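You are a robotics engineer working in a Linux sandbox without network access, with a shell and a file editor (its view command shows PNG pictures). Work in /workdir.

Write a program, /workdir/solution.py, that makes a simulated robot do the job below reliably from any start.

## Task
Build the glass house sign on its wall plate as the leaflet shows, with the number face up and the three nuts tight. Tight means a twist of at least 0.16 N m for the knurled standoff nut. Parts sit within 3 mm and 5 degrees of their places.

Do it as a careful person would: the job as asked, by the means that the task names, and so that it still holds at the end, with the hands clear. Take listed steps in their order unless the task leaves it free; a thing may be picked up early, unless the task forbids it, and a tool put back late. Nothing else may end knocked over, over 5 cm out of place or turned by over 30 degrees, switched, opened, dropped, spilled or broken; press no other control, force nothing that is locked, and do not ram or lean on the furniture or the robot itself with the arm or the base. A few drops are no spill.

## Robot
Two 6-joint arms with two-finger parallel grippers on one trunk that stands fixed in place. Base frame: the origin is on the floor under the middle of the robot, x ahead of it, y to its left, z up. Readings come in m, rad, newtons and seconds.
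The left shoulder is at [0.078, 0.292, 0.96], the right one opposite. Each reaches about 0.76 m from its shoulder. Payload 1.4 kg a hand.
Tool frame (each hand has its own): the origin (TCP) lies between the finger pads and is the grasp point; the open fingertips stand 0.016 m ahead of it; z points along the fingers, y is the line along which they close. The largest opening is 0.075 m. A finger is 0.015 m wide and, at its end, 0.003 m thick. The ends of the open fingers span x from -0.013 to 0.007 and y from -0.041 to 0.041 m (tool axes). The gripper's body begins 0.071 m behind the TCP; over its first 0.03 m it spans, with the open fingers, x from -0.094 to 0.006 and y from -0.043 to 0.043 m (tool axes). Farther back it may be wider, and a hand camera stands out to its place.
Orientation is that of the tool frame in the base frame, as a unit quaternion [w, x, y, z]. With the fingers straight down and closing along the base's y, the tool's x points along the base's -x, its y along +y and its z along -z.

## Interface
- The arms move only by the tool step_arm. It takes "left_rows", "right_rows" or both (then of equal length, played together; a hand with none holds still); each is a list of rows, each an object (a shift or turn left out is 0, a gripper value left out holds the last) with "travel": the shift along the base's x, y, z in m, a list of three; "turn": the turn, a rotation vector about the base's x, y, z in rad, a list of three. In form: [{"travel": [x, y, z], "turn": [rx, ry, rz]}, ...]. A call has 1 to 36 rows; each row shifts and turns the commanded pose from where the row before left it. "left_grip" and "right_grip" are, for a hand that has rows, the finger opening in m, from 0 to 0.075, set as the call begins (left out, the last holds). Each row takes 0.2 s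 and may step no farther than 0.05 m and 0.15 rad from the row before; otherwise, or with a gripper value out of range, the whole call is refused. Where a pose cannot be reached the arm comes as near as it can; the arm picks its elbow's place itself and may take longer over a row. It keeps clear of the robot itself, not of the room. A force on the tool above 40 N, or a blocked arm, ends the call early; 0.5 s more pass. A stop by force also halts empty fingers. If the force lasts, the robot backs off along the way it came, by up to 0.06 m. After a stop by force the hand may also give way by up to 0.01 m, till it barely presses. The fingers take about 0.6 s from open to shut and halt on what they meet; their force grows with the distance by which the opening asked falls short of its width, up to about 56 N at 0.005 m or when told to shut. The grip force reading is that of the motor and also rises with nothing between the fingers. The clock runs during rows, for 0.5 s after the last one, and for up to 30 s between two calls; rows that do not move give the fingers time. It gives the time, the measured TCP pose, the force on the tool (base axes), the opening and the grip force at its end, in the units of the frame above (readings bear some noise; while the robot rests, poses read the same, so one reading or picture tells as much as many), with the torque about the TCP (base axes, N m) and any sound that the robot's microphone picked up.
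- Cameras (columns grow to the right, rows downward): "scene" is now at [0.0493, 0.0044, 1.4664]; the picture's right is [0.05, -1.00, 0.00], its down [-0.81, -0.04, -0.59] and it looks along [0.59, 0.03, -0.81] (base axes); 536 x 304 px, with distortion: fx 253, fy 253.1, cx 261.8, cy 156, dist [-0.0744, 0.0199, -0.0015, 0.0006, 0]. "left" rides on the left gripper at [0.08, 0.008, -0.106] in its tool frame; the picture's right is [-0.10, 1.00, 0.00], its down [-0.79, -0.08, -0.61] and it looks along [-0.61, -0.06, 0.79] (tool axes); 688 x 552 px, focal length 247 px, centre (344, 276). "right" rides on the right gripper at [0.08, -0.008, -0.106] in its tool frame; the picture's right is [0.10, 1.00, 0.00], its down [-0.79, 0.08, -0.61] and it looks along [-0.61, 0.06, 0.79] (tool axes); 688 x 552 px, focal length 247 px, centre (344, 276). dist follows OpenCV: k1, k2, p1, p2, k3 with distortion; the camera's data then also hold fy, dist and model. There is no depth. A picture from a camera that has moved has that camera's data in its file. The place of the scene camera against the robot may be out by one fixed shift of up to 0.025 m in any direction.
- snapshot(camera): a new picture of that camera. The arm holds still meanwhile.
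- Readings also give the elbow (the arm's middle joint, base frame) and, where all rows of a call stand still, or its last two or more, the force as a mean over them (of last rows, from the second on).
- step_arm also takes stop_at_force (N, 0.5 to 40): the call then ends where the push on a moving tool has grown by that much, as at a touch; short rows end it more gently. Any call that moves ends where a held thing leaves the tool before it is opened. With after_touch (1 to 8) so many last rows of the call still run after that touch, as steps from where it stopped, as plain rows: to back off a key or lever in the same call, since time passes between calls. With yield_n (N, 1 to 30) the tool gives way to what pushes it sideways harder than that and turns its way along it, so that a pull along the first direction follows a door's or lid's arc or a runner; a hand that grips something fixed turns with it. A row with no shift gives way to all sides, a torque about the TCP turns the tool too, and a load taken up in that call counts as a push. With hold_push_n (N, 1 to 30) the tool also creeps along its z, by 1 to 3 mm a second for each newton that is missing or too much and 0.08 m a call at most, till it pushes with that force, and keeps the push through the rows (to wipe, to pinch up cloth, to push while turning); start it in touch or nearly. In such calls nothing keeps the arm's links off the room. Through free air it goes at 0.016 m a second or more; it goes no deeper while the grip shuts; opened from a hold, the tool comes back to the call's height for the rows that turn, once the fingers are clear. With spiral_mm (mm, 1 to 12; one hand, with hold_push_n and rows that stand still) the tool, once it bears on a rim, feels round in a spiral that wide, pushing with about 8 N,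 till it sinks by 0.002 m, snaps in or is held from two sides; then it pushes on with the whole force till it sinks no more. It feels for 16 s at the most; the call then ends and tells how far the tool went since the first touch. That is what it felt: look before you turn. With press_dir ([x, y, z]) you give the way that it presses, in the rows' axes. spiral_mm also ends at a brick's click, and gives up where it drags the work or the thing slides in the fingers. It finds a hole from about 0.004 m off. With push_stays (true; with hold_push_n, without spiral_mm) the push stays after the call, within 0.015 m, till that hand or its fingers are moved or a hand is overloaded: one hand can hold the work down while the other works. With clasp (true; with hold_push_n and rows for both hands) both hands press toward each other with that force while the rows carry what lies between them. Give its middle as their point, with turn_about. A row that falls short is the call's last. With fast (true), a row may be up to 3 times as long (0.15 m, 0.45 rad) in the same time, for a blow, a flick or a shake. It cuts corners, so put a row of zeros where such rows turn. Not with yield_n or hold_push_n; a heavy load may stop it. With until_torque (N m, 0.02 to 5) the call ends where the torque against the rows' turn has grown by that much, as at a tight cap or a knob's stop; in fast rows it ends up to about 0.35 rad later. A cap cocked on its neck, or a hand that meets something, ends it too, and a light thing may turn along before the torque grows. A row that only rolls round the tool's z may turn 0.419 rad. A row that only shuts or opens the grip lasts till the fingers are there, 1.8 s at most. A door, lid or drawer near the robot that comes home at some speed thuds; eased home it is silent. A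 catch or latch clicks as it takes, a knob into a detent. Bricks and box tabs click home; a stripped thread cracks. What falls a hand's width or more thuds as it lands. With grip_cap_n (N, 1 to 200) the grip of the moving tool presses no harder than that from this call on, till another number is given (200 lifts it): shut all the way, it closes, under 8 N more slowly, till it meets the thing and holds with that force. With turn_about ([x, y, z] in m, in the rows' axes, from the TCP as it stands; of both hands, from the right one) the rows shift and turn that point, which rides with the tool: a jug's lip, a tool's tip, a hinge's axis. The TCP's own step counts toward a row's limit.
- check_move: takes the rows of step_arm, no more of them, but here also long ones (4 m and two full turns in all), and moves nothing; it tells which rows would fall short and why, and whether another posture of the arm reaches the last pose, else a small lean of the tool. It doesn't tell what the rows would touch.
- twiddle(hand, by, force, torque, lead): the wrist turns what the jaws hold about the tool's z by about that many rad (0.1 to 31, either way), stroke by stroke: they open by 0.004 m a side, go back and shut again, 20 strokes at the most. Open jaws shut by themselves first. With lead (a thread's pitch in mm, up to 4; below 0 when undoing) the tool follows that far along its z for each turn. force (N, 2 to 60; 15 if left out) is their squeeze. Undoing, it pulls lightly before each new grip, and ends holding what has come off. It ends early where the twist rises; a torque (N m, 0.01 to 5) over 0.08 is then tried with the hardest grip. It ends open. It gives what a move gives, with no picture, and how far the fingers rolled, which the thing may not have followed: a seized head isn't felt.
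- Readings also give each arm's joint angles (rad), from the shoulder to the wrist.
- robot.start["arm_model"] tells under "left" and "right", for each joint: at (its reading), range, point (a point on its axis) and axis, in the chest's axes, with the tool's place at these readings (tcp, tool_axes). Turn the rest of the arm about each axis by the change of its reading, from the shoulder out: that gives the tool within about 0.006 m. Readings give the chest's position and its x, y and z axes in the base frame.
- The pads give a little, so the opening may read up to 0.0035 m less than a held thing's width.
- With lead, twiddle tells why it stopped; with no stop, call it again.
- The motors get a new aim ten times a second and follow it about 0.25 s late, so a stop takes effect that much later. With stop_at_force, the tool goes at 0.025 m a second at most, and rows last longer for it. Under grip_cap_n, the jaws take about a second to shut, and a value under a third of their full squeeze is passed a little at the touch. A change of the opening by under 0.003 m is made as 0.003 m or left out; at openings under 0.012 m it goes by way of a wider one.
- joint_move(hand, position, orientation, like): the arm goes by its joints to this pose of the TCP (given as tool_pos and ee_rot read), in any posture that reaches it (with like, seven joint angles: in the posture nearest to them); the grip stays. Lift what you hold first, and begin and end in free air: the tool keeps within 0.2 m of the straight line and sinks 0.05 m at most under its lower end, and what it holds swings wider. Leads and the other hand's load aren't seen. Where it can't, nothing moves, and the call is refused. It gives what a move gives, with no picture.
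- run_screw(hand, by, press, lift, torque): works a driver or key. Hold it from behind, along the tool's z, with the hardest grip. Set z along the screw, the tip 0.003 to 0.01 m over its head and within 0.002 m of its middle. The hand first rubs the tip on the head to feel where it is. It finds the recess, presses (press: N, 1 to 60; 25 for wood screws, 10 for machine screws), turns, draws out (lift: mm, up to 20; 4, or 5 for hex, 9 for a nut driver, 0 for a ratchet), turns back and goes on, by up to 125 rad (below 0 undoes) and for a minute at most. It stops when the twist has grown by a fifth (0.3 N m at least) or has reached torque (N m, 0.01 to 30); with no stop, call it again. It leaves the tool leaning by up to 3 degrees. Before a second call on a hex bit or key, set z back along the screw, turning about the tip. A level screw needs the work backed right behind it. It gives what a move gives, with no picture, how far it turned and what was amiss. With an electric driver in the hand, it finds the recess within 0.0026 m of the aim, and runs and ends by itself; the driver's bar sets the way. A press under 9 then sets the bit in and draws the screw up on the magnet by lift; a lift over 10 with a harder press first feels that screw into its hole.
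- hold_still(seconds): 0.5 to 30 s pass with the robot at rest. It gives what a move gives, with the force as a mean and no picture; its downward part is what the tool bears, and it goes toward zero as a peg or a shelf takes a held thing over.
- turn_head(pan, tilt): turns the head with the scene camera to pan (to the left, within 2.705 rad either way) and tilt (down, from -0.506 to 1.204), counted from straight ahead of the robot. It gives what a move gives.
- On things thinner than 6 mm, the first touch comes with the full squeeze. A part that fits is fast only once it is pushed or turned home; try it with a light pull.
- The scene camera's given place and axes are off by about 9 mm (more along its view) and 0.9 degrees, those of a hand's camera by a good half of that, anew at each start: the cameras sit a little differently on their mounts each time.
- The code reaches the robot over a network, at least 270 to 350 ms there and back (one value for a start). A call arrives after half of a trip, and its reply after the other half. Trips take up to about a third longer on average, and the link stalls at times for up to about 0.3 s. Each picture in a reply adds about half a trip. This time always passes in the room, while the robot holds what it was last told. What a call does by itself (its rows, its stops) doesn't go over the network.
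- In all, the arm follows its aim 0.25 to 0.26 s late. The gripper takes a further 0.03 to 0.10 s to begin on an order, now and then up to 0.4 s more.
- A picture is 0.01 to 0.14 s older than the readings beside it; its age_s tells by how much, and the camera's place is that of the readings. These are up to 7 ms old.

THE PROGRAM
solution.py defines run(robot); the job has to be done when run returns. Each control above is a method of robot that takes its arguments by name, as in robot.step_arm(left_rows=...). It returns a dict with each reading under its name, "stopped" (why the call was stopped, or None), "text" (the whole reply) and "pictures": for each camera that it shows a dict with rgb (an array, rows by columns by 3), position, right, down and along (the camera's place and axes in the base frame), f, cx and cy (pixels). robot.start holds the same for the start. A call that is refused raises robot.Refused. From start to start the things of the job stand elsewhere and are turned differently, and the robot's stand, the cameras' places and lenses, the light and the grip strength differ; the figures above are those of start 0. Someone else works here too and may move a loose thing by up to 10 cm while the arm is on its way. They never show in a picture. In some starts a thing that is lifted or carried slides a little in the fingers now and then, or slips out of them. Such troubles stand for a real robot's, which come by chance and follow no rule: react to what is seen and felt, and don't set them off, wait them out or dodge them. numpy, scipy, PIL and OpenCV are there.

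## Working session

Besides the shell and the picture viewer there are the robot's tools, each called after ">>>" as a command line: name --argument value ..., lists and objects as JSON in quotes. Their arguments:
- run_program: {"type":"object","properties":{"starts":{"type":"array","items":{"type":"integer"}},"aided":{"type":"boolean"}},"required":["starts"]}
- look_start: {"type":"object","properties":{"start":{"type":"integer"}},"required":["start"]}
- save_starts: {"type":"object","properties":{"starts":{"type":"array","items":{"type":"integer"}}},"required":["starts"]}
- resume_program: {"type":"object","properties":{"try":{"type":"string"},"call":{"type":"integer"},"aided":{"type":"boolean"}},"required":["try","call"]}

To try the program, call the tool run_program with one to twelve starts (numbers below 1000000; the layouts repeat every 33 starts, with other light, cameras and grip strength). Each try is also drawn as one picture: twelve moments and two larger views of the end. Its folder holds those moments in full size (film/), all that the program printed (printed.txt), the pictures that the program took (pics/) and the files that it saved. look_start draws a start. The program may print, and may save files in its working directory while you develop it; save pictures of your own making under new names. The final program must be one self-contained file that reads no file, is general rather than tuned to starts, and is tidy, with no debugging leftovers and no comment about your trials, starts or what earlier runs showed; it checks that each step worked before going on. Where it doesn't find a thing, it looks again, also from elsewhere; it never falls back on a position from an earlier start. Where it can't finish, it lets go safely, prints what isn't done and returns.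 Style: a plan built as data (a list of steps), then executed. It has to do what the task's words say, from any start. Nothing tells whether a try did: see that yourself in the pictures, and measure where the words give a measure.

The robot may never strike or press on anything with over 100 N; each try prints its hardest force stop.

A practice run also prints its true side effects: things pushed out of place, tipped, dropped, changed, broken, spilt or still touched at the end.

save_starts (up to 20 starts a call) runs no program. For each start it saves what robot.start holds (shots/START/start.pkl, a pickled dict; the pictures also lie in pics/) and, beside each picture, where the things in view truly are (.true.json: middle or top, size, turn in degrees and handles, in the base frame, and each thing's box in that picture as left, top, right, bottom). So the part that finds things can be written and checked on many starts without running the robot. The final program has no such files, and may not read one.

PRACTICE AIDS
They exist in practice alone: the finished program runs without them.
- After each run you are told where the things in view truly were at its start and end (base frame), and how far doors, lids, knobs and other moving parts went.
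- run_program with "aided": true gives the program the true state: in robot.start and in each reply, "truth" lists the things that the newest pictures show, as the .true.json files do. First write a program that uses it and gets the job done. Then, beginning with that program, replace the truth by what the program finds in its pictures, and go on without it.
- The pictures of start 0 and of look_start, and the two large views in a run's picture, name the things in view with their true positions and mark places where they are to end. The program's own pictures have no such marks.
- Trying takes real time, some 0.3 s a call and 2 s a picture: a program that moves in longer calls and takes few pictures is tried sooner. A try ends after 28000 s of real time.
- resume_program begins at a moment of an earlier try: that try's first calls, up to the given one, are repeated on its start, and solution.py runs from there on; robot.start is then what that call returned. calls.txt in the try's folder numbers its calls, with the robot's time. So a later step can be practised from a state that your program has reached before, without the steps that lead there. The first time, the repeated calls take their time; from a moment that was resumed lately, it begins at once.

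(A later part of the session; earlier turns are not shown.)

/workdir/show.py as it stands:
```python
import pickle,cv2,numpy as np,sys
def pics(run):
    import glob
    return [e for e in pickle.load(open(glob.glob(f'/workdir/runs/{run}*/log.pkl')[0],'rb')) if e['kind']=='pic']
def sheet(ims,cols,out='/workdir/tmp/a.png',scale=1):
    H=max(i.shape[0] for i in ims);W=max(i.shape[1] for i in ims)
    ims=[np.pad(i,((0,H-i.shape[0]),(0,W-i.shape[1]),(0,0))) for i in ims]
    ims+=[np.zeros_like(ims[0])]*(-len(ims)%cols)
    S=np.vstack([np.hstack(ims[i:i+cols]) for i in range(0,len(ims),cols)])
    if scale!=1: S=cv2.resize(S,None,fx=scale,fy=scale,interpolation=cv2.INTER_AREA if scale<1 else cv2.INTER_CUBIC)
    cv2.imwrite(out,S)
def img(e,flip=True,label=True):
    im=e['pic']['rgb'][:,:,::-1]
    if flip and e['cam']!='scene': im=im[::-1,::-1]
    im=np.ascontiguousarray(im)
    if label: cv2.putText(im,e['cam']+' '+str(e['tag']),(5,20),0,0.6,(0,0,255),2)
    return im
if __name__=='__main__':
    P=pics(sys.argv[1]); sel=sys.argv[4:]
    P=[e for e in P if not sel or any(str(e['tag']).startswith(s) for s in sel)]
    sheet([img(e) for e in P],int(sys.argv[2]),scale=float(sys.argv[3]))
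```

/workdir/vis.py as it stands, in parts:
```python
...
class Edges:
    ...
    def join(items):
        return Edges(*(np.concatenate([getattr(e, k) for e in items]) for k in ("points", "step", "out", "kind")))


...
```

```bash
cd /workdir && cat vis.py kit.py
```

```text
import cv2
import numpy as np
from scipy.ndimage import gaussian_filter1d
from scipy.spatial import ConvexHull

X, Y, Z = np.eye(3)


def rot(w):
    """Rotation matrix of a rotation vector."""
    return cv2.Rodrigues(np.asarray(w, float))[0]


def rotvec(R):
    """Rotation vector of a rotation matrix."""
    s = np.array([R[2, 1] - R[1, 2], R[0, 2] - R[2, 0], R[1, 0] - R[0, 1]]) / 2
    c, n = (np.trace(R) - 1) / 2, np.linalg.norm(s)
    if c < -0.9:
        return cv2.Rodrigues(R)[0].ravel()
    return s * (np.arctan2(n, c) / n if n > 1e-12 else 1.0)


def unit(v):
    return v / np.maximum(np.linalg.norm(v, axis=-1, keepdims=True), 1e-12)


class Pose:
    """A rigid placement: rotation R and position p."""

    def __init__(self, p=(0, 0, 0), R=None):
        self.p, self.R = np.array(p, float), np.eye(3) if R is None else R

    def __matmul__(self, other):
        return Pose(self.p + self.R @ other.p, self.R @ other.R)

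    def __call__(self, points):
        return np.asarray(points, float) @ self.R.T + self.p

    def inv(self):
        return Pose(-self.R.T @ self.p, self.R.T)

    def moved(self, d):
        """Shifted by d[:3] and turned about its own origin by d[3:], in the parent's axes."""
        return Pose(self.p + d[:3], rot(d[3:]) @ self.R if len(d) > 3 else self.R)

    def minus(self, other):
        return np.r_[self.p - other.p, rotvec(self.R @ other.R.T)]


class Picture:
    """A camera picture with its lens model."""

    def __init__(self, data):
        self.img = data["rgb"].astype(np.float32) / 255
        self.f = np.array([data["f"], data.get("fy", data["f"])])
        self.c = np.array([data["cx"], data["cy"]]) - 0.5
        self.dist = data.get("dist")
        u, _, vt = np.linalg.svd(np.c_[data["right"], data["down"], data["along"]])
        self.given = Pose(data["position"], u @ vt)

    def project(self, pc):
        xy = pc[..., :2] / np.maximum(pc[..., 2:], 1e-3)
        if self.dist is not None:
            k1, k2, p1, p2, k3 = self.dist
            x, y = xy[..., 0], xy[..., 1]
            r2 = np.minimum(x * x + y * y, 3.0)
            g = 1 + r2 * (k1 + r2 * (k2 + r2 * k3))
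            xy = np.stack([x * g + 2 * p1 * x * y + p2 * (r2 + 2 * x * x),
                           y * g + p1 * (r2 + 2 * y * y) + 2 * p2 * x * y], -1)
        return xy * self.f + self.c

    def inside(self, uv, margin=3):
        h, w = self.img.shape[:2]
        return ((uv > margin) & (uv < np.array([w, h]) - 1 - margin)).all(-1)

    def sample(self, uv, img=None):
        uv = uv.astype(np.float32)
        return cv2.remap(self.img if img is None else img, uv[..., 0], uv[..., 1],
                         cv2.INTER_LINEAR, borderMode=cv2.BORDER_REPLICATE)


# How the colour changes from outside an edge to its inside; ANY takes every change.
ANY, LIGHT, DARK, WOOD, MAT, GREEN, MINT = range(7)
CONTRAST = np.array([[0, 0, 0], [.33, .34, .33], [-.33, -.34, -.33], [1.0, .1, -.7],
                     [-.9, -.3, .6], [-1.2, .5, .1], [-.4, 1.0, -.1]])


class Edges:
    """Points on edges, with the step to the next point, the outward way and the kind of contrast."""

    def __init__(self, points, step, out, kind):
        self.points = points
        self.step, self.out = np.broadcast_to(step, points.shape), np.broadcast_to(out, points.shape)
        self.kind = np.broadcast_to(kind, len(points))

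    def __getitem__(self, keep):
        return Edges(self.points[keep], self.step[keep], self.out[keep], self.kind[keep])

    @staticmethod
    def join(items):
        return Edges(*(np.concatenate([getattr(e, k) for e in items]) for k in ("points", "step", "out", "kind")))


def line(a, b, out, kind, trim=0.001):
    a, b = np.array(a, float), np.array(b, float)
    way, length = unit(b - a), np.linalg.norm(b - a)
    n = max(1, int((length - 2 * trim) / 0.001))
    along = trim + (np.arange(n) + 0.5) * (length - 2 * trim) / n
    return Edges(a + along[:, None] * way, way * (length - 2 * trim) / n, np.array(out, float), kind)


def circle(radius, centre=(0, 0, 0), kind=ANY, arc=(0, 2 * np.pi)):
    n = max(6, int((arc[1] - arc[0]) * max(radius, 0.005) / 0.001))
    a = arc[0] + (np.arange(n) + 0.5) * (arc[1] - arc[0]) / n
    out = np.c_[np.cos(a), np.sin(a), 0 * a]
    return Edges(radius * out + centre, np.cross(Z, out) * radius * (arc[1] - arc[0]) / n, out, kind)


def hull(points):
    """The planes that bound the convex hull of the points."""
    return np.unique(ConvexHull(points).equations.round(7), axis=0)


class Prism:
    """An upright convex solid between two heights. Its rims give edges where they form its outline."""

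    def __init__(self, rim, z0, z1, kind, top=True, bottom=True, solid=True):
        self.rim, self.z0, self.z1, self.kind = rim, z0, z1, kind
        self.caps = [(z, way) for z, way, used in ((z1, 1, top), (z0, -1, bottom)) if used]
        some = rim[::max(1, len(rim.points) // 18)]
        walls = np.c_[some.out, -(some.out * some.points).sum(1)]
        self.planes = np.r_[walls, [[0, 0, 1, -z1], [0, 0, -1, z0]]] if solid else None

    def edges(self, eye):
        faces = ((eye - self.rim.points) * self.rim.out).sum(1) > 0
        found = self.sides(eye)
        for z, way in self.caps:
            e = self.rim[faces != ((eye[2] - z) * way > 0)]
            found.append(Edges(e.points + z * Z, e.step, e.out + way * Z, self.kind))
        return found

    def sides(self, eye):
        return []


class Cylinder(Prism):
    def __init__(self, radius, z0, z1, kind, at=(0, 0), **more):
        self.radius, self.at = radius, np.array([at[0], at[1], 0.0])
        super().__init__(circle(radius, self.at), z0, z1, kind, **more)

    def sides(self, eye):
        d = (eye - self.at)[:2]
        if np.hypot(*d) <= self.radius or self.z1 - self.z0 < 0.0035:
            return []
        angles = np.arctan2(d[1], d[0]) + np.array([-1, 1]) * np.arccos(self.radius / np.hypot(*d))
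        outs = np.c_[np.cos(angles), np.sin(angles), [0, 0]]
        return [line(self.at + self.radius * o + self.z0 * Z, self.at + self.radius * o + self.z1 * Z,
                     o, self.kind, 0.0007) for o in outs]


class Block(Prism):
    """A prism over a polygon whose corners run anticlockwise; they may be rounded."""

    def __init__(self, corners, z0, z1, kind, rounding=0.0, **more):
        self.corners = np.c_[corners, np.zeros(len(corners))]
        ends = np.roll(self.corners, -1, 0)
        self.outs = np.cross(unit(ends - self.corners), Z)
        self.rounding, rim = rounding, []
        for a, b, before, out in zip(self.corners, ends, np.roll(self.outs, 1, 0), self.outs):
            if rounding:
                start = np.arctan2(before[1], before[0])
                rim.append(circle(rounding, a, arc=(start, start + np.arccos(before @ out))))
            rim.append(line(a + rounding * out, b + rounding * out, out, kind, 0 if rounding else 0.002))
        super().__init__(Edges.join(rim), z0, z1, kind, **more)

    def sides(self, eye):
        if self.rounding or self.z1 - self.z0 < 0.01:
            return []
        faces = ((eye - self.corners) * self.outs).sum(1) > 0
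        return [line(self.corners[i] + self.z0 * Z, self.corners[i] + self.z1 * Z,
                     self.outs[i] + self.outs[i - 1], self.kind, 0.003)
                for i in range(len(faces)) if faces[i] != faces[i - 1]]


class Marks:
    """Fixed edges, seen only from the side that they face, if one is given."""
    planes = None

    def __init__(self, edges, facing=None):
        self.fixed, self.facing = edges, facing

    def edges(self, eye):
        if self.facing is None:
            return [self.fixed]
        return [self.fixed[unit(eye - self.fixed.points) @ self.facing > 0.2]]


class Lump:
    """A convex solid that only hides things."""

    def __init__(self, points):
        self.planes = hull(points)

    def edges(self, eye):
        return []


class Body:
    """A frame that rides on its parent and carries shapes."""

    def __init__(self, name, pose, parent=None, shapes=()):
        self.name, self.pose, self.parent, self.shapes = name, pose, parent, list(shapes)

    def world(self):
        return self.parent.world() @ self.pose if self.parent else self.pose

    def chain(self):
        return [self] + (self.parent.chain() if self.parent else [])


def hidden(eye, points, planes, slack=0.0008):
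    """Which points a convex solid hides from the eye."""
    start = planes[:, :3] @ eye + planes[:, 3] + slack
    rate = (points - eye) @ planes[:, :3].T
    t = -start / np.where(np.abs(rate) < 1e-12, 1e-12, rate)
    enter = np.where(rate < 0, t, 0).max(1)
    leave = np.where(rate >= 0, t, 1).min(1)
    return enter < leave


class View:
    """A picture, the body that is its camera, and the bodies to be seen in it."""

    def __init__(self, picture, camera, bodies):
        self.picture, self.camera, self.bodies = picture, camera, list(bodies)

    def pixels(self, points):
        return self.picture.project(self.camera.world().inv()(points))

    def clear(self, points, skip=()):
        """Which of these world points no solid hides."""
        seen, eye = np.ones(len(points), bool), self.camera.world().p
        for body in self.bodies:
            back = body.world().inv()
            for shape in body.shapes:
                if shape.planes is not None and body not in skip and seen.any():
                    seen[seen] = ~hidden(back(eye), back(points[seen]), shape.planes)
        return seen

    def sample(self, spacing=2.5):
        """Picks the model's visible edge points, evenly spaced in the picture."""
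        cam = self.camera.world()
        picked, owner = [], []
        for i, body in enumerate(self.bodies):
            to_cam = cam.inv() @ body.world()
            eye = to_cam.inv().p
            found = [e for shape in body.shapes for e in shape.edges(eye)]
            if not found:
                continue
            e = Edges.join(found)
            pc = to_cam(e.points)
            uv = self.picture.project(pc)
            ok = (pc[:, 2] > 0.02) & self.picture.inside(uv, 6)
            length = np.linalg.norm(self.picture.project(to_cam(e.points + e.step)) - uv, axis=1) * ok
            ok &= np.diff(np.floor(np.cumsum(np.minimum(length, spacing)) / spacing), prepend=0) > 0
            picked.append(e[ok])
            owner.append(np.full(ok.sum(), i))
        self.edges, self.owner = Edges.join(picked), np.concatenate(owner)
        seen = self.clear(self.placed(self.edges.points))
        self.edges, self.owner = self.edges[seen], self.owner[seen]
        self.uv = self.pixels(self.placed(self.edges.points))
        way = unit(self.pixels(self.placed(self.edges.points + 0.1 * self.edges.step)) - self.uv)
        out = self.pixels(self.placed(self.edges.points + 1e-4 * self.edges.out)) - self.uv
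        self.normal = np.c_[way[:, 1], -way[:, 0]]
        self.normal *= np.where((self.normal * out).sum(1) < 0, -1, 1)[:, None]

    def placed(self, points):
        result = np.empty_like(points)
        for i in np.unique(self.owner):
            result[self.owner == i] = self.bodies[i].world()(points[self.owner == i])
        return result

    def search(self, reach):
        """Finds, for each model point, the picture's edge within reach along its normal."""
        self.sample()
        if not len(self.uv):
            self.found, self.weight = self.uv, np.zeros(0)
            return
        offsets = np.arange(-np.ceil(reach) - 3, np.ceil(reach) + 3.1, 0.5)
        along = self.uv[:, None] + offsets[None, :, None] * self.normal[:, None]
        side = np.c_[-self.normal[:, 1], self.normal[:, 0]][:, None]
        profile = sum(self.picture.sample(along + t * side) for t in (-1, 0, 1)) / 3

        def strength(values):
            slope = -2 * gaussian_filter1d(values, 1.6, axis=1, order=1, mode="nearest")
            signed = np.einsum("nsc,nc->ns", slope, CONTRAST[self.edges.kind])
            return np.where((self.edges.kind == ANY)[:, None], np.linalg.norm(slope, axis=2) / 1.73, signed)

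        g = strength(profile) / (0.15 + profile.mean((1, 2)))[:, None]
        peak = (g >= np.roll(g, 1, 1)) & (g > np.roll(g, -1, 1)) & (np.abs(offsets) <= reach)
        score = np.where(peak, np.sqrt(np.clip(g, 0, 0.2)) * np.exp(-0.5 * (offsets / (0.8 * reach)) ** 2), 0)
        best, rows = np.clip(score.argmax(1), 3, len(offsets) - 4), np.arange(len(g))
        self.weight = np.where(score.max(1) > 0, np.clip((g[rows, best] - 0.02) / 0.05, 0, 1), 0)
        # Blur is even in linear light, so the edge's exact place is taken there.
        g = strength(profile ** 2.2)
        best = best - 1 + g[rows[:, None], best[:, None] + np.arange(-1, 2)].argmax(1)
        a, b, c = g[rows, best - 1], g[rows, best], g[rows, best + 1]
        offset = offsets[best] + 0.25 * np.clip((a - c) / np.minimum(a - 2 * b + c, -1e-9), -2, 2)
        self.found = self.uv + offset[:, None] * self.normal

    def misfit(self):
        return ((self.found - self.pixels(self.placed(self.edges.points))) * self.normal).sum(1)

    def slopes(self, free):
        """How far each edge point moves along its normal for small moves of the free bodies."""
        points = self.placed(self.edges.points)
        uv = self.pixels(points)
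        pull = np.stack([((self.pixels(points + 1e-6 * a) - uv) * self.normal).sum(1) / 1e-6 for a in (X, Y, Z)], 1)
        J = np.zeros((len(points), 6 * len(free)))
        for k, body in enumerate(free):
            sign = np.array([body in b.chain() for b in self.bodies], float)[self.owner] - (body in self.camera.chain())
            axes = body.parent.world().R if body.parent else np.eye(3)
            J[:, 6 * k:6 * k + 3] = sign[:, None] * pull @ axes
            J[:, 6 * k + 3:6 * k + 6] = sign[:, None] * np.cross(points - body.world().p, pull) @ axes
        return J

    def agreement(self, bodies=None, within=1.2):
        """The share and the number of the bodies' edge points that lie on an edge of the picture."""
        mine = np.array([bodies is None or b in bodies for b in self.bodies])[self.owner]
        good = (self.weight > 0.2) & (np.abs(self.misfit()) < within) & mine
        return good.sum() / max(1, mine.sum()), good.sum()


def spread(shift, turn):
    """A covariance from standard deviations in mm and degrees (one value, or one for each axis)."""
    return np.diag(np.r_[np.broadcast_to(shift, 3) * 1e-3, np.radians(np.broadcast_to(turn, 3))] ** 2)


def fit(views, priors, reaches=(5, 3, 2, 2)):
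    """Moves the bodies in priors ({body: (pose, covariance)}) till the model's edges lie on the pictures'.

    Returns the covariance of each."""
    free = list(priors)
    stiff = [np.linalg.inv(priors[b][1]) for b in free]
    for reach in reaches:
        for view in views:
            view.search(reach)
        for scale in (0.5 * reach, 0.35 * reach, 0.3 * reach):
            H, g = np.zeros((6 * len(free),) * 2), np.zeros(6 * len(free))
            for k, body in enumerate(free):
                H[6 * k:6 * k + 6, 6 * k:6 * k + 6] = stiff[k]
                g[6 * k:6 * k + 6] = stiff[k] @ priors[body][0].minus(body.pose)
            for view in views:
                if len(view.weight):
                    r, J = view.misfit(), view.slopes(free)
                    w = view.weight / (1 + (r / scale) ** 2) ** 2 / (0.45 * reach) ** 2
                    H, g = H + J.T @ (w[:, None] * J), g + J.T @ (w * r)
            step = np.linalg.solve(H, g)
            for k, body in enumerate(free):
                body.pose = body.pose.moved(step[6 * k:6 * k + 6])
    cov = np.linalg.inv(H)
    return {b: cov[6 * k:6 * k + 6, 6 * k:6 * k + 6] for k, b in enumerate(free)}


def coarse_aim(view, body, reach):
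    """Turns the body that carries the camera so that the model falls on the picture, from up to reach pixels off."""
    view.sample(5)
    img = view.picture.img
    level = 0.15 + cv2.GaussianBlur(img.mean(2), (0, 0), 2)
    soft = cv2.GaussianBlur(img, (0, 0), 1.6)
    gx, gy = (cv2.Sobel(soft, cv2.CV_32F, *d, scale=1 / 8) / level[..., None] for d in ((1, 0), (0, 1)))
    keep = view.edges.kind != ANY
    cam = view.camera.world()
    pc = cam.inv()(view.placed(view.edges.points))[keep]
    colour, normal = CONTRAST[view.edges.kind[keep]], view.normal[keep]

    def best_of(turns):
        uv = view.picture.project(np.einsum("kij,nj->kni", np.array([rot(t) for t in turns]), pc))
        slope = view.picture.sample(uv, gx) * normal[:, :1] + view.picture.sample(uv, gy) * normal[:, 1:]
        score = (np.tanh(-(slope * colour).sum(2) / 0.05) * view.picture.inside(uv)).sum(1)
        return turns[score.argmax()]

    def grid(span, step, rolls):
        a = np.arange(-span, span + 0.1, step) / view.picture.f[0]
        return np.array([(u, v, w) for u in a for v in a for w in np.radians(rolls)])

    turn = best_of(grid(reach, 3, np.arange(-4, 4.1, 2) if reach > 12 else [-1, 0, 1]))
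    turn = best_of(turn + grid(3, 1.5, np.arange(-1.5, 1.6, 0.5)))
    aimed = Pose(cam.p, cam.R @ rot(turn).T) @ cam.inv() @ body.world()
    body.pose = body.parent.world().inv() @ aimed if body.parent else aimed
from vis import *

# The kit, in the board's frame: origin on the mat under the wall plate's middle.
STUDS = [0.05 * np.array([np.cos(a), np.sin(a), 0]) for a in np.radians([0, 120, 240])]
STUD_TOP = 0.123
PLATE_TOP = 0.055
POST_TOP = 0.06
POSTS = {"green": (0.02, 0.235), "clear": (0.02, -0.235)}
ROW_X = -0.13
ROW_Y = {"long": (0.206, 0.258, 0.31), "short": (0.05, 0.102, 0.154),
         "bush": (-0.05, -0.102, -0.154), "nut": (-0.206, -0.258, -0.31)}
RADIUS = {"long": 0.0095, "short": 0.0095, "bush": 0.0105, "nut": 0.0113, "green": 0.0673, "clear": 0.0824}
HEIGHT = {"long": 0.028, "short": 0.016, "bush": 0.005, "nut": 0.015, "green": 0.005, "clear": 0.005}


def inward(edges, kind):
    return Edges(edges.points, edges.step, -edges.out, kind)


def board_shapes():
    front, back, side = -0.179, 0.137, 0.347
    rim = [line([back, -side, 0], [back, side, 0], X, MAT), line([front, -side, -0.001], [front, side, -0.001], -X, MAT)]
    rim += [line([front, s * side, 0], [back, s * side, 0], s * Y, MAT) for s in (-1, 1)]
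    nest = [(0.058 * np.cos(a), 0.058 * np.sin(a)) for a in np.radians(np.arange(30, 360, 60))]
    return ([Marks(Edges.join(rim)), Block(nest, 0, 0.05, WOOD, top=False)]
            + [Cylinder(0.0338, 0, POST_TOP, WOOD, at=at, top=False) for at in POSTS.values()]
            + [Cylinder(0.0086, 0, 0.012, WOOD, at=(ROW_X, y), top=False) for y in ROW_Y["bush"]])


def plate_shapes():
    shapes = [Block([s[:2] for s in STUDS], 0.05, PLATE_TOP, ANY, rounding=0.0148)]
    for s in STUDS:
        shapes += [Cylinder(0.0029, PLATE_TOP + 0.001, STUD_TOP - 0.002, LIGHT, at=s, top=False, bottom=False),
                   Cylinder(0.0018, STUD_TOP - 0.001, STUD_TOP, LIGHT, at=s, bottom=False)]
    return shapes


def part_shapes(kind):
    """A part's shapes. Its origin is the middle of its underside (of a bush: of its flange's underside)."""
    r, h = RADIUS[kind], HEIGHT[kind]
    if kind == "nut":
        return [Cylinder(r, 0, h - 0.0015, LIGHT, top=False), Cylinder(r - 0.0013, h - 0.0015, h, LIGHT, bottom=False)]
    if kind == "green":
        return [Cylinder(r, 0, h, GREEN)]
    if kind == "clear":
        ring = [circle(0.0755, h * Z, LIGHT), inward(circle(0.0715, h * Z), LIGHT)]
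        return [Cylinder(r, 0, h, MINT), Marks(Edges.join(ring), Z)]
    return [Cylinder(r, 0, h, LIGHT)]


def rest_place(kind, i=0):
    """Where the kit's layout has a part."""
    if kind in POSTS:
        return np.array([*POSTS[kind], POST_TOP])
    return np.array([ROW_X, ROW_Y[kind][i], 0.012 if kind == "bush" else 0.0])


# A finger's outline in the tool's frame, in mm: x, y outward from its pad, z; and the outward way of each run.
FINGER = [([(-6.7, 0, 14.7), (-16, 0, 5), (-26, 0.5, -6.7), (-39.4, 1.3, -23.1)], (-1, 0, 1)),
          ([(5.9, 3.2, 14), (5.9, 6.3, -4), (6, 7.7, -11.7), (5.9, 16.3, -31.9), (6, 22.9, -47.9)], (0, 1, 0)),
          ([(5, 0, 16), (-7, 0, 16)], (0, -1, 0.3)),
          ([(6, 0.3, 16), (6, 2.7, 16)], (0, 0, 1))]
FINGER_PIECES = [[(6, 0, 16), (-8, 0, 16), (6, 3, 16), (-8, 3, 16), (6, 0, -12), (6, 8, -12), (-31, 0, -12), (-31, 8, -12)],
                 [(6, 0, -12), (6, 8, -12), (-31, 0, -12), (-31, 8, -12), (6, 0, -70), (6, 30, -60), (-60, 0, -45),
                  (-94, 0, -70), (-94, 25, -70)]]


def box(lo, hi):
    return np.array([(x, y, z) for x in (lo[0], hi[0]) for y in (lo[1], hi[1]) for z in (lo[2], hi[2])])


def on_finger(points, side, opening):
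    return (np.array(points) * 1e-3 + opening / 2 * Y) * [1, side, 1]


def finger_marks(opening):
    runs = []
    for side in (-1, 1):
        for points, out in FINGER:
            p = on_finger(points, side, opening)
            runs += [line(a, b, np.array(out) * [1, side, 1], DARK, 0.0002) for a, b in zip(p, p[1:])]
    return [Marks(Edges.join(runs))]


def gripper_lumps(opening, margin=0.0016):
    grown = box([-margin] * 3, [margin] * 3)
    lumps = [Lump(box((-0.098, -0.048, -0.1), (0.01, 0.048, -0.062))), Lump(box((-0.08, -0.035, -0.22), (-0.01, 0.035, -0.1)))]
    for side in (-1, 1):
        lumps += [Lump((on_finger(piece, side, opening)[:, None] + grown).reshape(-1, 3)) for piece in FINGER_PIECES]
    return lumps
```

```bash
cd /workdir && cat m0.py f1.py k1.py solution.py
```

```text
from vis import *
from show import *
import dev
def mount(h):
    s=1 if h=='left' else -1
    al=unit(np.array([-0.609,-0.060*s,0.791])); ri=unit(np.array([-0.098*s,0.995,0.])); ri=unit(ri-al*(ri@al))
    return Pose([0.0797,0.008*s,-0.106],np.c_[ri,np.cross(al,ri),al])
def box(lo,hi): return np.array([[x,y,z] for x in (lo[0],hi[0]) for y in (lo[1],hi[1]) for z in (lo[2],hi[2])])
def gripper(op,m=0.004):
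    out=[Lump(box((-0.1,-0.05,-0.2),(0.012,0.05,-0.066)))]
    for s in (-1,1):
        pts=np.array([[0.007,0,0.018],[-0.013,0,0.018],[0.007,0.004,0.018],[-0.013,0.004,0.018],[0.01,0,-0.072],[0.01,0.034,-0.066],[-0.094,0,-0.072],[-0.094,0.03,-0.072]])
        pts[:,1]=s*(pts[:,1]+op/2)
        out.append(Lump((pts[:,None]+box([-m]*3,[m]*3)).reshape(-1,3)))
    return out
def draw(v,scale=1,flip=True,crop=None):
    im=np.ascontiguousarray((v.picture.img[:,:,::-1]*255).astype('uint8'))
    if scale!=1: im=cv2.resize(im,None,fx=scale,fy=scale,interpolation=cv2.INTER_CUBIC)
    uv=v.pixels(v.placed(v.edges.points)); r=v.misfit()
    for p,w,e in zip(uv,v.weight,r):
        c=(0,255,0) if w>0.2 and abs(e)<0.6 else (0,255,255) if w>0.2 and abs(e)<1.2 else (0,0,255)
        x,y=np.round((p+0.5)*scale-0.5).astype(int)
        if 0<=y<im.shape[0] and 0<=x<im.shape[1]: im[y:y+1+(scale>1),x:x+1+(scale>1)]=c
    if crop is not None:
        c=np.round(v.pixels(np.array(crop[0]))*scale).astype(int); k=int(crop[1]*scale)
        im=np.pad(im,((k,k),(k,k),(0,0))); c=np.clip(c,0,[im.shape[1]-2*k,im.shape[0]-2*k]); im=im[c[1]:c[1]+2*k,c[0]:c[0]+2*k]
    return np.ascontiguousarray(im[::-1,::-1] if flip else im)
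if __name__=='__main__':
    board=Body('board',Pose([0.6,0,0.76]))
    B=[]
    def add(name,p,shapes): b=Body(name,Pose(p),board,shapes); B.append(b); return b
    add('matfar',[0.14,0,0],[Marks(line([0,-.35,0],[0,.35,0],X,MAT))])
    add('matnear',[-0.18,0,-0.001],[Marks(line([0,-.35,0],[0,.35,0],-X,MAT))])
    for s in (-1,1):
        add('matside',[0,s*.35,0],[Marks(line([-.18,0,0],[.14,0,0],s*Y,MAT))])
        add('post',[0.02,s*.235,0],[Cylinder(0.025,0,0.06,WOOD,top=False)])
    add('green',[0.02,.235,0.06],[Cylinder(0.0675,0,0.005,GREEN)])
    add('clear',[0.02,-.235,0.06],[Cylinder(0.0825,0,0.005,MINT)])
    hexa=[(0.055*np.cos(a),0.055*np.sin(a)) for a in np.radians(np.arange(6)*60+30)]
    add('nest',[0,0,0],[Block(hexa,0,0.05,WOOD,top=False)])
    tri=[(0.048*np.cos(a),0.048*np.sin(a)) for a in np.radians([0,120,240])]
    add('plate',[0,0,0.05],[Block(tri,0,0.004,ANY,rounding=0.017)])
    for t in tri: add('stud',[*t,0.054],[Cylinder(0.0025,0.002,0.068,LIGHT,top=False,bottom=False)])
    for i in range(3):
        add('long',[-.13,.206+.052*i,0],[Cylinder(0.009,0,0.028,LIGHT)])
        add('short',[-.13,.05+.052*i,0],[Cylinder(0.009,0,0.016,LIGHT)])
        add('bush',[-.13,-.05-.052*i,0],[Cylinder(0.010,0.013,0.017,LIGHT),Cylinder(0.007,0,0.013,WOOD,top=False)])
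        add('nut',[-.13,-.206-.052*i,0],[Cylinder(0.011,0,0.0135,LIGHT,top=False),Cylinder(0.0095,0.0135,0.015,LIGHT,bottom=False)])
    V=[];pri={};ims=[]
    for e in pics('006'):
        if e['cam']=='scene': continue
        h=e['cam']; T=Pose(*dev.pose(e['r'],h)); T=Pose(T.p,rot(rotvec(T.R)))
        tool=Body('tool',T,None,gripper(e['r'][h+'_opening'])); cam=Body('cam',mount(h),tool)
        v=View(Picture(e['pic']),cam,B+[tool])
        coarse_aim(v,tool,33)
        fit([v],{tool:(T,spread(15,4))},(12,8,6,4,3,2,2))
        d=tool.pose.minus(T); print(h,e['tag'],np.round(d[:3]*1e3,1),np.round(np.degrees(d[3:]),2),np.round(v.agreement(),2))
        ims.append(draw(v)); V.append(v); pri[tool]=(T,spread(15,4))
    sheet([ims[i] for i in (2,4,7,9,14,18)],3)
from m0 import *
import glob
# finger outlines as (x, thickness, z) in mm; separate for the two fingers (a: same side as the camera's offset)
F={'ai':np.array([[-7,0,15.],[-17,0,7],[-29,0,-7],[-40,0,-21],[-50,0,-36]]),'ao':np.array([[6,3,14.],[6,4.5,-4],[6,6,-12],[6,14,-32],[6,21,-48]]),'at':np.array([[5,0,16.],[-7,0,16]]),'ae':np.array([[6,0.3,16.],[6,2.7,16]])}
for k in list(F): F['b'+k[1]]=F[k].copy()
def edges(F,h,op):
    out=[];tag=[]
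    m=1 if h=='left' else -1
    for k,P in F.items():
        s=m*(1 if k[0]=='a' else -1)
        Q=P*1e-3; Q=np.c_[Q[:,0],s*(Q[:,1]+op/2),Q[:,2]]
        o={'i':[-1,0,1],'o':[0,s,0],'t':[0,-s,0.3],'e':[0,0,1]}[k[1]]
        for i in range(len(Q)-1):
            e=line(Q[i],Q[i+1],o,DARK,0.0002); out.append(e)
            t=np.linalg.norm(e.points-Q[i],axis=1)/np.linalg.norm(Q[i+1]-Q[i]); tag+=[(k,i,x,s) for x in t]
    return Edges.join(out),tag
def look(F,v):
    e,tag=edges(F,v.h,v.op); v.bodies[0].shapes=[Marks(e)]; v.tagmap={tuple(p):t for p,t in zip(e.points,tag)}
cams={};V=[]
for run in sorted(glob.glob('runs/007_*')):
    for e in pics(run[5:]):
        if e['tag'][0]!='f': continue
        h=e['cam']; key=(run[9:],h)
        if key not in cams: cams[key]=Body('cam',mount(h),Body('tool',Pose()))
        v=View(Picture(e['pic']),cams[key],[Body('f',Pose(),cams[key].parent)]); v.h=h; v.op=e['r'][h+'_opening']; v.key=key; look(F,v); V.append(v)
for key,c in cams.items():
    vs=[v for v in V if v.key==key]
    fit(vs,{c:(mount(key[1]),spread(4,0.01))},(16,12,8,5,4))
names=[(k,i) for k in F for i in range(len(F[k]))]; F0={k:x.copy() for k,x in F.items()}
K=list(cams)
for it,reach in enumerate((5,4,4,3,3,2,2,2,2)):
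    n=6*len(K); N=n+3*len(names); H=np.zeros((N,N)); g=np.zeros(N)
    for v in V:
        look(F,v); v.search(reach); r=v.misfit(); J=np.zeros((len(r),N)); i=K.index(v.key); J[:,6*i:6*i+6]=v.slopes([v.camera]); pull=v.slopes([v.bodies[0]])[:,:3]
        for row,p in enumerate(v.edges.points):
            k,j,t,s=v.tagmap[tuple(p)]; c=n+3*names.index((k,j)); d=pull[row]*[1,s,1]*1e-3
            J[row,c:c+3]=(1-t)*d; J[row,c+3:c+6]=t*d
        w=v.weight/(1+(r/(0.4*reach))**2)**2; H+=J.T@(w[:,None]*J); g+=J.T@(w*r)
    for i,key in enumerate(K):
        S=np.linalg.inv(spread(2.8,0.3))*3; H[6*i:6*i+6,6*i:6*i+6]+=S; g[6*i:6*i+6]+=S@mount(key[1]).minus(cams[key].pose)
    for j,(k,i) in enumerate(names):
        S=np.diag(1/np.array({'i':[3,.3,3],'o':[.5,3,1],'t':[1,.2,.3],'e':[.3,.5,.3]}[k[1]])**2)*3; c=slice(n+3*j,n+3*j+3); H[c,c]+=S; g[c]+=S@(F0[k][i]-F[k][i])
    st=np.linalg.solve(H,g)
    for i,key in enumerate(K): cams[key].pose=cams[key].pose.moved(st[6*i:6*i+6])
    for j,(k,i) in enumerate(names): F[k][i]+=st[n+3*j:n+3*j+3]
for k in F: print(k,np.round(F[k],1).tolist())
for key in K:
    d=cams[key].pose.minus(mount(key[1])); vs=[v for v in V if v.key==key]
    for v in vs: look(F,v); v.search(2)
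    print(key,np.round(d[:3]*1e3,1),np.round(np.degrees(d[3:]),2),[round(float(v.agreement(within=0.5)[0]),2) for v in vs])
pickle.dump((F,{k:(c.pose.p,c.pose.R) for k,c in cams.items()}),open('tmp/fing.pkl','wb'))
sheet([draw(v,3,crop=([0,0,-0.02],125))[150:600] for v in (V[0],V[2],V[21],V[23])],2)
from m0 import *
from kit import *
import glob,kin
F,cams=pickle.load(open('tmp/fing.pkl','rb'))
def world(C):
    board=Body('board',Pose(C),None,board_shapes()); B=[board,Body('plate',Pose(),board,plate_shapes())]
    for k in RADIUS:
        for i in range(1 if k in POSTS else 3): B.append(Body(k,Pose(rest_place(k,i)),board,part_shapes(k)))
    return B
if __name__=='__main__':
  out=[]
  for run in sorted(glob.glob('runs/007_*')):
    s=run[9:]; d=pickle.load(open(f'shots/{s[5:]}/start.pkl','rb'))
    P=[e for e in pics(run[5:]) if e['tag']=='k']
    C=np.array([t for t in json.load(open(f'shots/{s[5:]}/pics/000_left.true.json'))['things']+json.load(open(f'shots/{s[5:]}/pics/000_scene.true.json'))['things'] if 'green' in t['name']][0]['centre'])-[0.02,0.235,0.062] if (json:=__import__('json')) else 0
    B=world(C)
    for h in ('left','right'):
        A=kin.Arm(d,h); dq=None
        for e in [e for e in P if e['cam']==h]:
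            T=Pose(*dev.pose(e['r'],h)); q=np.array(e['r'][h+'_joint angles'])[kin.IDX]; p,R,J,_=A.fk(q,True)
            T0=T if dq is None else T.moved(J@dq)
            tool=Body('tool',T0,None,gripper_lumps(0.075)); cam=Body('cam',Pose(*cams[(s,h)]),tool)
            v=View(Picture(e['pic']),cam,B+[tool]); coarse_aim(v,tool,30 if dq is None else 9)
            cov=fit([v],{tool:(T0,spread(8,3) if dq is None else spread(4,1))},(8,6,4,3,2,2) if dq is None else (5,3,2,2))[tool]
            err=tool.pose.minus(T); dq=np.linalg.solve(J,err)
            qc=A.ik(*e['cmd'][h],q)[0]
            out.append(dict(s=s,h=h,q=q,err=err,dq=dq,cov=cov,qc=qc,J=J,ag=v.agreement()[0],T=(T.p,T.R)))
            if s in('start0','start3') and h=='right': print(s[5:],h[0],np.round(err[:3]*1e3,1),np.round(np.degrees(err[3:]),1),'dq',np.round(np.degrees(dq),1),'lag',np.round(np.degrees(q-qc),2),round(v.agreement()[0],2))
  pickle.dump(out,open('tmp/kerr.pkl','wb'))
  for s in sorted({o['s'] for o in out}):
    for h in ('left','right'):
        O=[o for o in out if o['s']==s and o['h']==h]; E=np.array([o['dq'] for o in O])
        print(s,h,np.round(np.degrees(np.median(E,0)),1),np.round(np.degrees(E.std(0)),2),np.round(min(o['ag'] for o in O),2))
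import sys; sys.path.insert(0,'/workdir')
from dev import *
def run(robot):
    D=Dev(robot)
    try: work(D)
    finally: D.save()
def work(D):
    C=np.array(D.truth('green')[0]['centre'])-[0.02,0.235,0.062]
    print('C',C,time.time())
    def at(h,p,pitch,roll=0,dyaw=0,tag=None,**k):
        p=C+p
        if D.go(h,p,ori(radial(h,p)+dyaw,pitch,roll),quiet=True,wait=1,**k) and tag: D.snap(h,tag)
    for h,s in (('left',1),('right',-1)):
        p=D.cmd[h][0]
        if p[2]<0.95: D.go(h,[p[0]-0.03,p[1],0.97],ori(0,15),quiet=True)
        D.go(h,[0.40,s*0.3,1.02],ori(0,45),quiet=True)
        D.go(h,[0.48,s*0.3,1.05],ori(0,80),quiet=True); D.snap(h,'f75')
        for w in (0.045,0.018):
            D.grip(h,w,wait=2,quiet=True); D.snap(h,'f%d'%(w*1000))
        D.grip(h,0.075,quiet=True)
    for h,s in (('left',1),('right',-1)):
        D.go(h,[0.40,s*0.3,1.0],ori(0,45),quiet=True)
        at(h,[-0.13,s*0.26,0.14],40,tag='k')
        at(h,[-0.13,s*0.26,0.06],45,tag='k')
        at(h,[-0.13,s*0.08,0.06],45,tag='k')
        at(h,[-0.13,s*0.08,0.16],45,tag='k')
        at(h,[-0.025,s*0.043,0.17],50,tag='k')
        at(h,[-0.025,s*0.043,0.17],50,0,-30,tag='k')
        at(h,[-0.025,s*0.043,0.17],50,0,0,tag='k')
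        at(h,[-0.025,s*0.043,0.17],50,0,30,tag='k')
        at(h,[-0.025,s*0.043,0.17],50,0,0,tag='k')
        at(h,[0.03,0,0.18],60,tag='k')
        at(h,[-0.05,s*0.06,0.2],65,-s*45,tag='k')
        at(h,[-0.05,s*0.06,0.17],85,-s*90,tag='k')
        at(h,[-0.05,s*0.06,0.2],65,0)
        D.go(h,[0.40,s*0.35,1.0],ori(0,45),quiet=True)
    print(time.time())
```

View /workdir/start0/pics/000_scene.png

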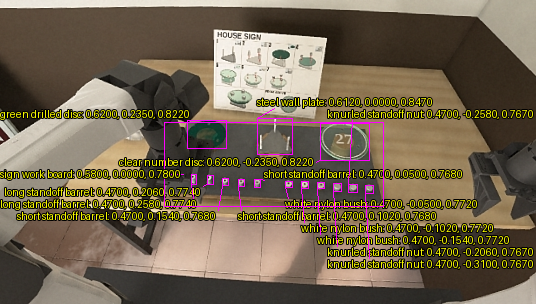

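```bash
cd /workdir && export OMP_NUM_THREADS=1 OPENBLAS_NUM_THREADS=1 && python3 -c "
from show import *
P=[e for e in pics('007_start0') if e['tag']=='k' and e['cam']=='right']
sheet([img(P[i]) for i in (1,4,9,11)],2)
"; cat runs/007_start0/printed.txt | tail -20; ls runs
```

```text
C [0.6  0.   0.76] 1798439987.424416
1798440142.3663986
002_start1
005_start0
006_start0
007_start0
007_start10
007_start13
007_start2
007_start3
007_start7
```

View /workdir/tmp/a.png

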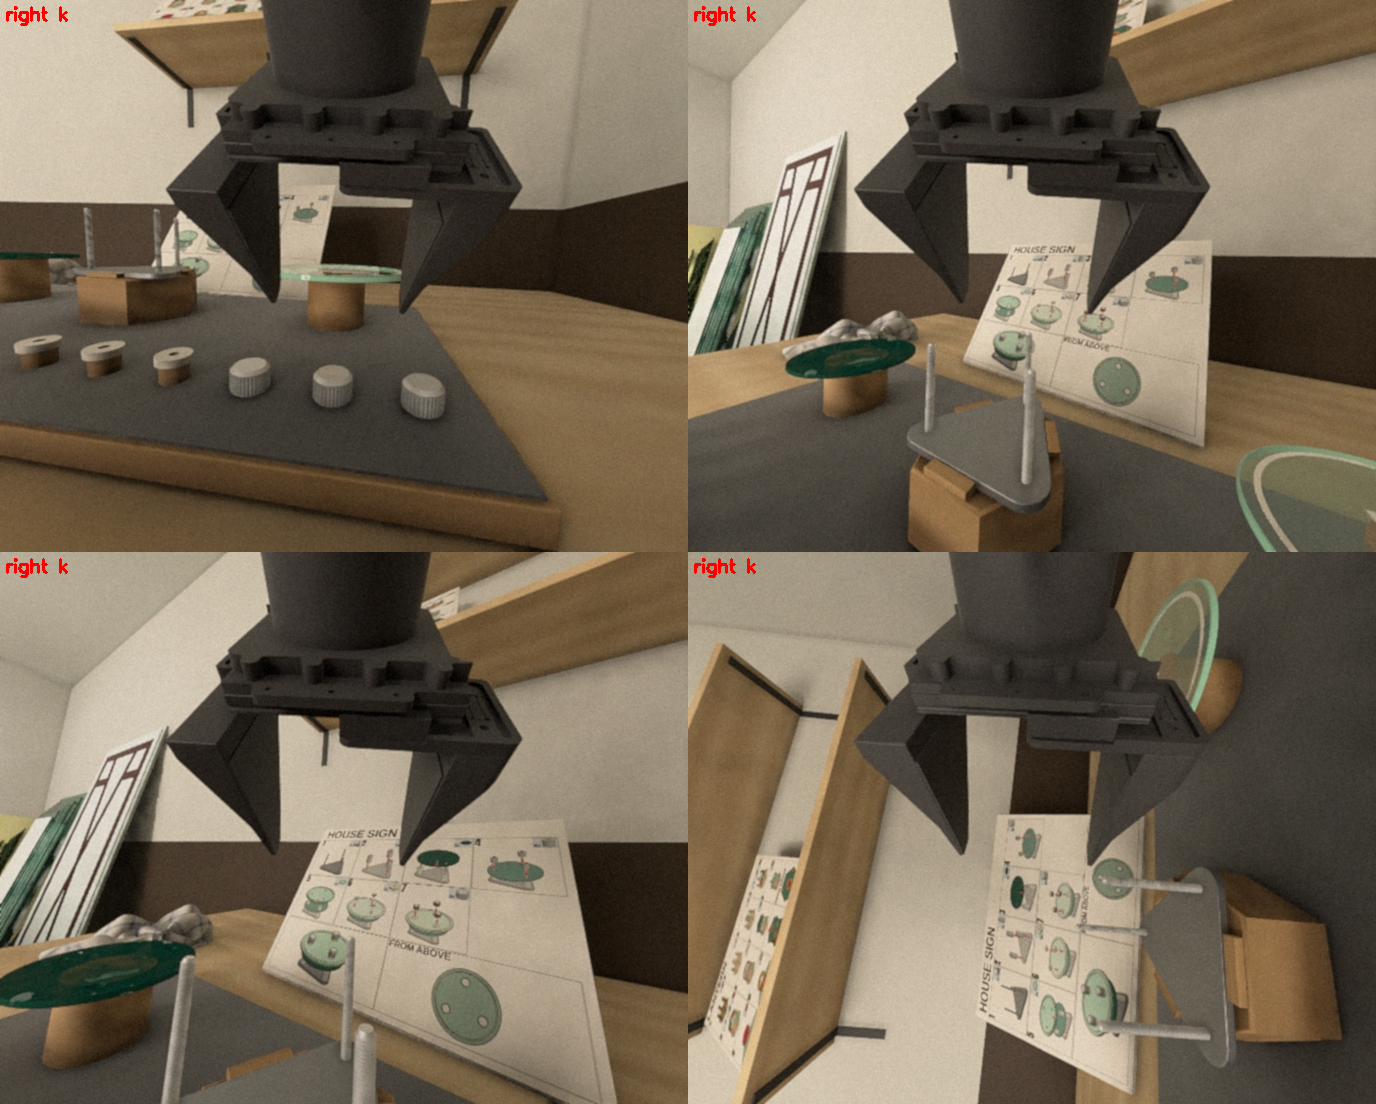

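```bash
cd /workdir && export OMP_NUM_THREADS=1 OPENBLAS_NUM_THREADS=1 && cat > s1.py <<'E'
import pickle,glob,numpy as np,kin,dev
import matplotlib
E
python3 -c "import matplotlib; print(matplotlib.__version__)"; cat > s1.py <<'E'
import pickle,glob,numpy as np,kin,dev
np.set_printoptions(linewidth=200,suppress=True,precision=2)
for run in sorted(glob.glob('runs/007_*')):
    s=run[14:]; d=pickle.load(open(f'shots/{s}/start.pkl','rb'))
    L=[e for e in pickle.load(open(run+'/log.pkl','rb')) if e['kind']=='move']
    for h in ('left','right'):
        A=kin.Arm(d,h); rows=[]; prev=None
        for e in L:
            if e['hand']!=h: continue
            q=np.array(e['r'][h+'_joint angles'])[kin.IDX]; p,R=e['cmd'][h]
            qc=A.ik(p,R,q)[0]
            if prev is not None and np.linalg.norm(p-prev[0])+np.abs(R-prev[1]).sum()>1e-6:
                # direction at the end of the path
                w=dev.rv(R@prev[1].T); qb=A.ik(p-0.1*(p-prev[0]),kin.rot(-0.1*w)@R,qc)[0]
                rows.append(np.r_[q-qc,qc-qb])
            prev=(p,R)
        rows=np.degrees(np.array(rows)); out=[]
        for j in range(6):
            P=rows[rows[:,6+j]>0.25,j];M=rows[rows[:,6+j]<-0.25,j]
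            out.append('%5.2f(%.2f)/%5.2f(%.2f)'%(P.mean() if len(P) else 9,P.std() if len(P) else 9,M.mean() if len(M) else 9,M.std() if len(M) else 9))
        print(s.rjust(2),h[0],' | '.join(out))
E
python3 s1.py
```

```text
 0 l -0.18(0.05)/ 0.16(0.10) | -0.48(0.28)/ 0.30(0.24) | -0.06(0.28)/ 0.72(0.40) | -0.71(0.33)/ 0.27(0.19) | -0.26(0.06)/ 0.21(0.09) | -0.06(0.08)/ 0.18(0.08)
 0 r -0.08(0.06)/ 0.25(0.06) | -0.41(0.23)/ 0.29(0.13) | -0.22(0.30)/ 0.59(0.35) | -0.49(0.34)/ 0.15(0.14) | -0.22(0.17)/ 0.27(0.05) | -0.17(0.23)/ 0.24(0.09)
10 l -0.13(0.12)/ 0.15(0.10) | -0.45(0.11)/ 0.31(0.02) | -0.22(0.16)/ 0.30(0.22) | -0.19(0.30)/ 0.49(0.21) | -0.19(0.20)/ 0.19(0.11) | -0.32(0.09)/ 0.13(0.12)
10 r -0.11(0.08)/ 0.05(0.06) | -0.42(0.17)/ 0.45(0.25) | -0.12(0.16)/ 0.56(0.23) | -0.43(0.20)/ 0.08(0.22) | -0.34(0.23)/ 0.06(0.14) | -0.27(0.15)/ 0.12(0.15)
13 l -0.24(0.14)/ 0.20(0.19) | -0.26(0.25)/ 0.28(0.08) | -0.26(0.30)/ 0.13(0.21) | -0.04(0.26)/ 0.22(0.21) | -0.32(0.18)/ 0.10(0.05) | -0.29(0.09)/ 0.28(0.11)
13 r -0.20(0.13)/ 0.29(0.23) | -0.36(0.41)/ 0.32(0.28) | -0.26(0.19)/ 0.37(0.72) | -0.44(0.54)/ 0.25(0.33) | -0.33(0.22)/ 0.23(0.22) | -0.27(0.11)/ 0.27(0.16)
 2 l -0.10(0.14)/ 0.06(0.10) | -0.41(0.12)/ 0.41(0.01) | -0.10(0.04)/ 0.53(0.31) | -0.42(0.40)/ 0.11(0.19) | -0.27(0.21)/ 0.04(0.17) | -0.32(0.13)/ 0.22(0.10)
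 2 r -0.15(0.07)/ 0.20(0.07) | -0.27(0.22)/ 0.42(0.02) | -0.32(0.23)/ 0.45(0.33) | -0.46(0.37)/ 0.25(0.30) | -0.28(0.12)/ 0.28(0.19) | -0.35(0.16)/ 0.20(0.14)
 3 l -0.05(0.16)/ 0.11(0.10) | -0.44(0.27)/ 0.48(0.25) | -0.18(0.14)/ 0.52(0.67) | -0.46(0.35)/ 0.19(0.41) | -0.21(0.11)/ 0.17(0.23) | -0.24(0.11)/ 0.18(0.22)
 3 r -0.05(0.09)/ 0.16(0.22) | -0.36(0.19)/ 0.49(0.24) | -0.20(0.11)/ 0.22(0.26) | -0.17(0.24)/ 0.41(0.27) | -0.22(0.03)/ 0.13(0.20) | -0.18(0.05)/ 0.24(0.11)
 7 l -0.08(0.09)/ 0.16(0.12) | -0.41(0.28)/ 0.25(0.22) | -0.17(0.36)/-0.01(0.44) |  0.32(0.46)/ 0.49(0.29) | -0.11(0.12)/ 0.25(0.11) | -0.20(0.06)/ 0.16(0.18)
 7 r -0.20(0.20)/ 0.00(0.16) | -0.52(0.25)/ 0.01(0.41) | -0.29(0.20)/ 0.85(0.45) | -0.81(0.35)/ 0.31(0.19) | -0.35(0.18)/-0.15(0.11) | -0.35(0.07)/ 0.12(0.18)Traceback (most recent call last):
  File "<string>", line 1, in <module>
    import matplotlib; print(matplotlib.__version__)
    ^^^^^^^^^^^^^^^^^
ModuleNotFoundError: No module named 'matplotlib'
```

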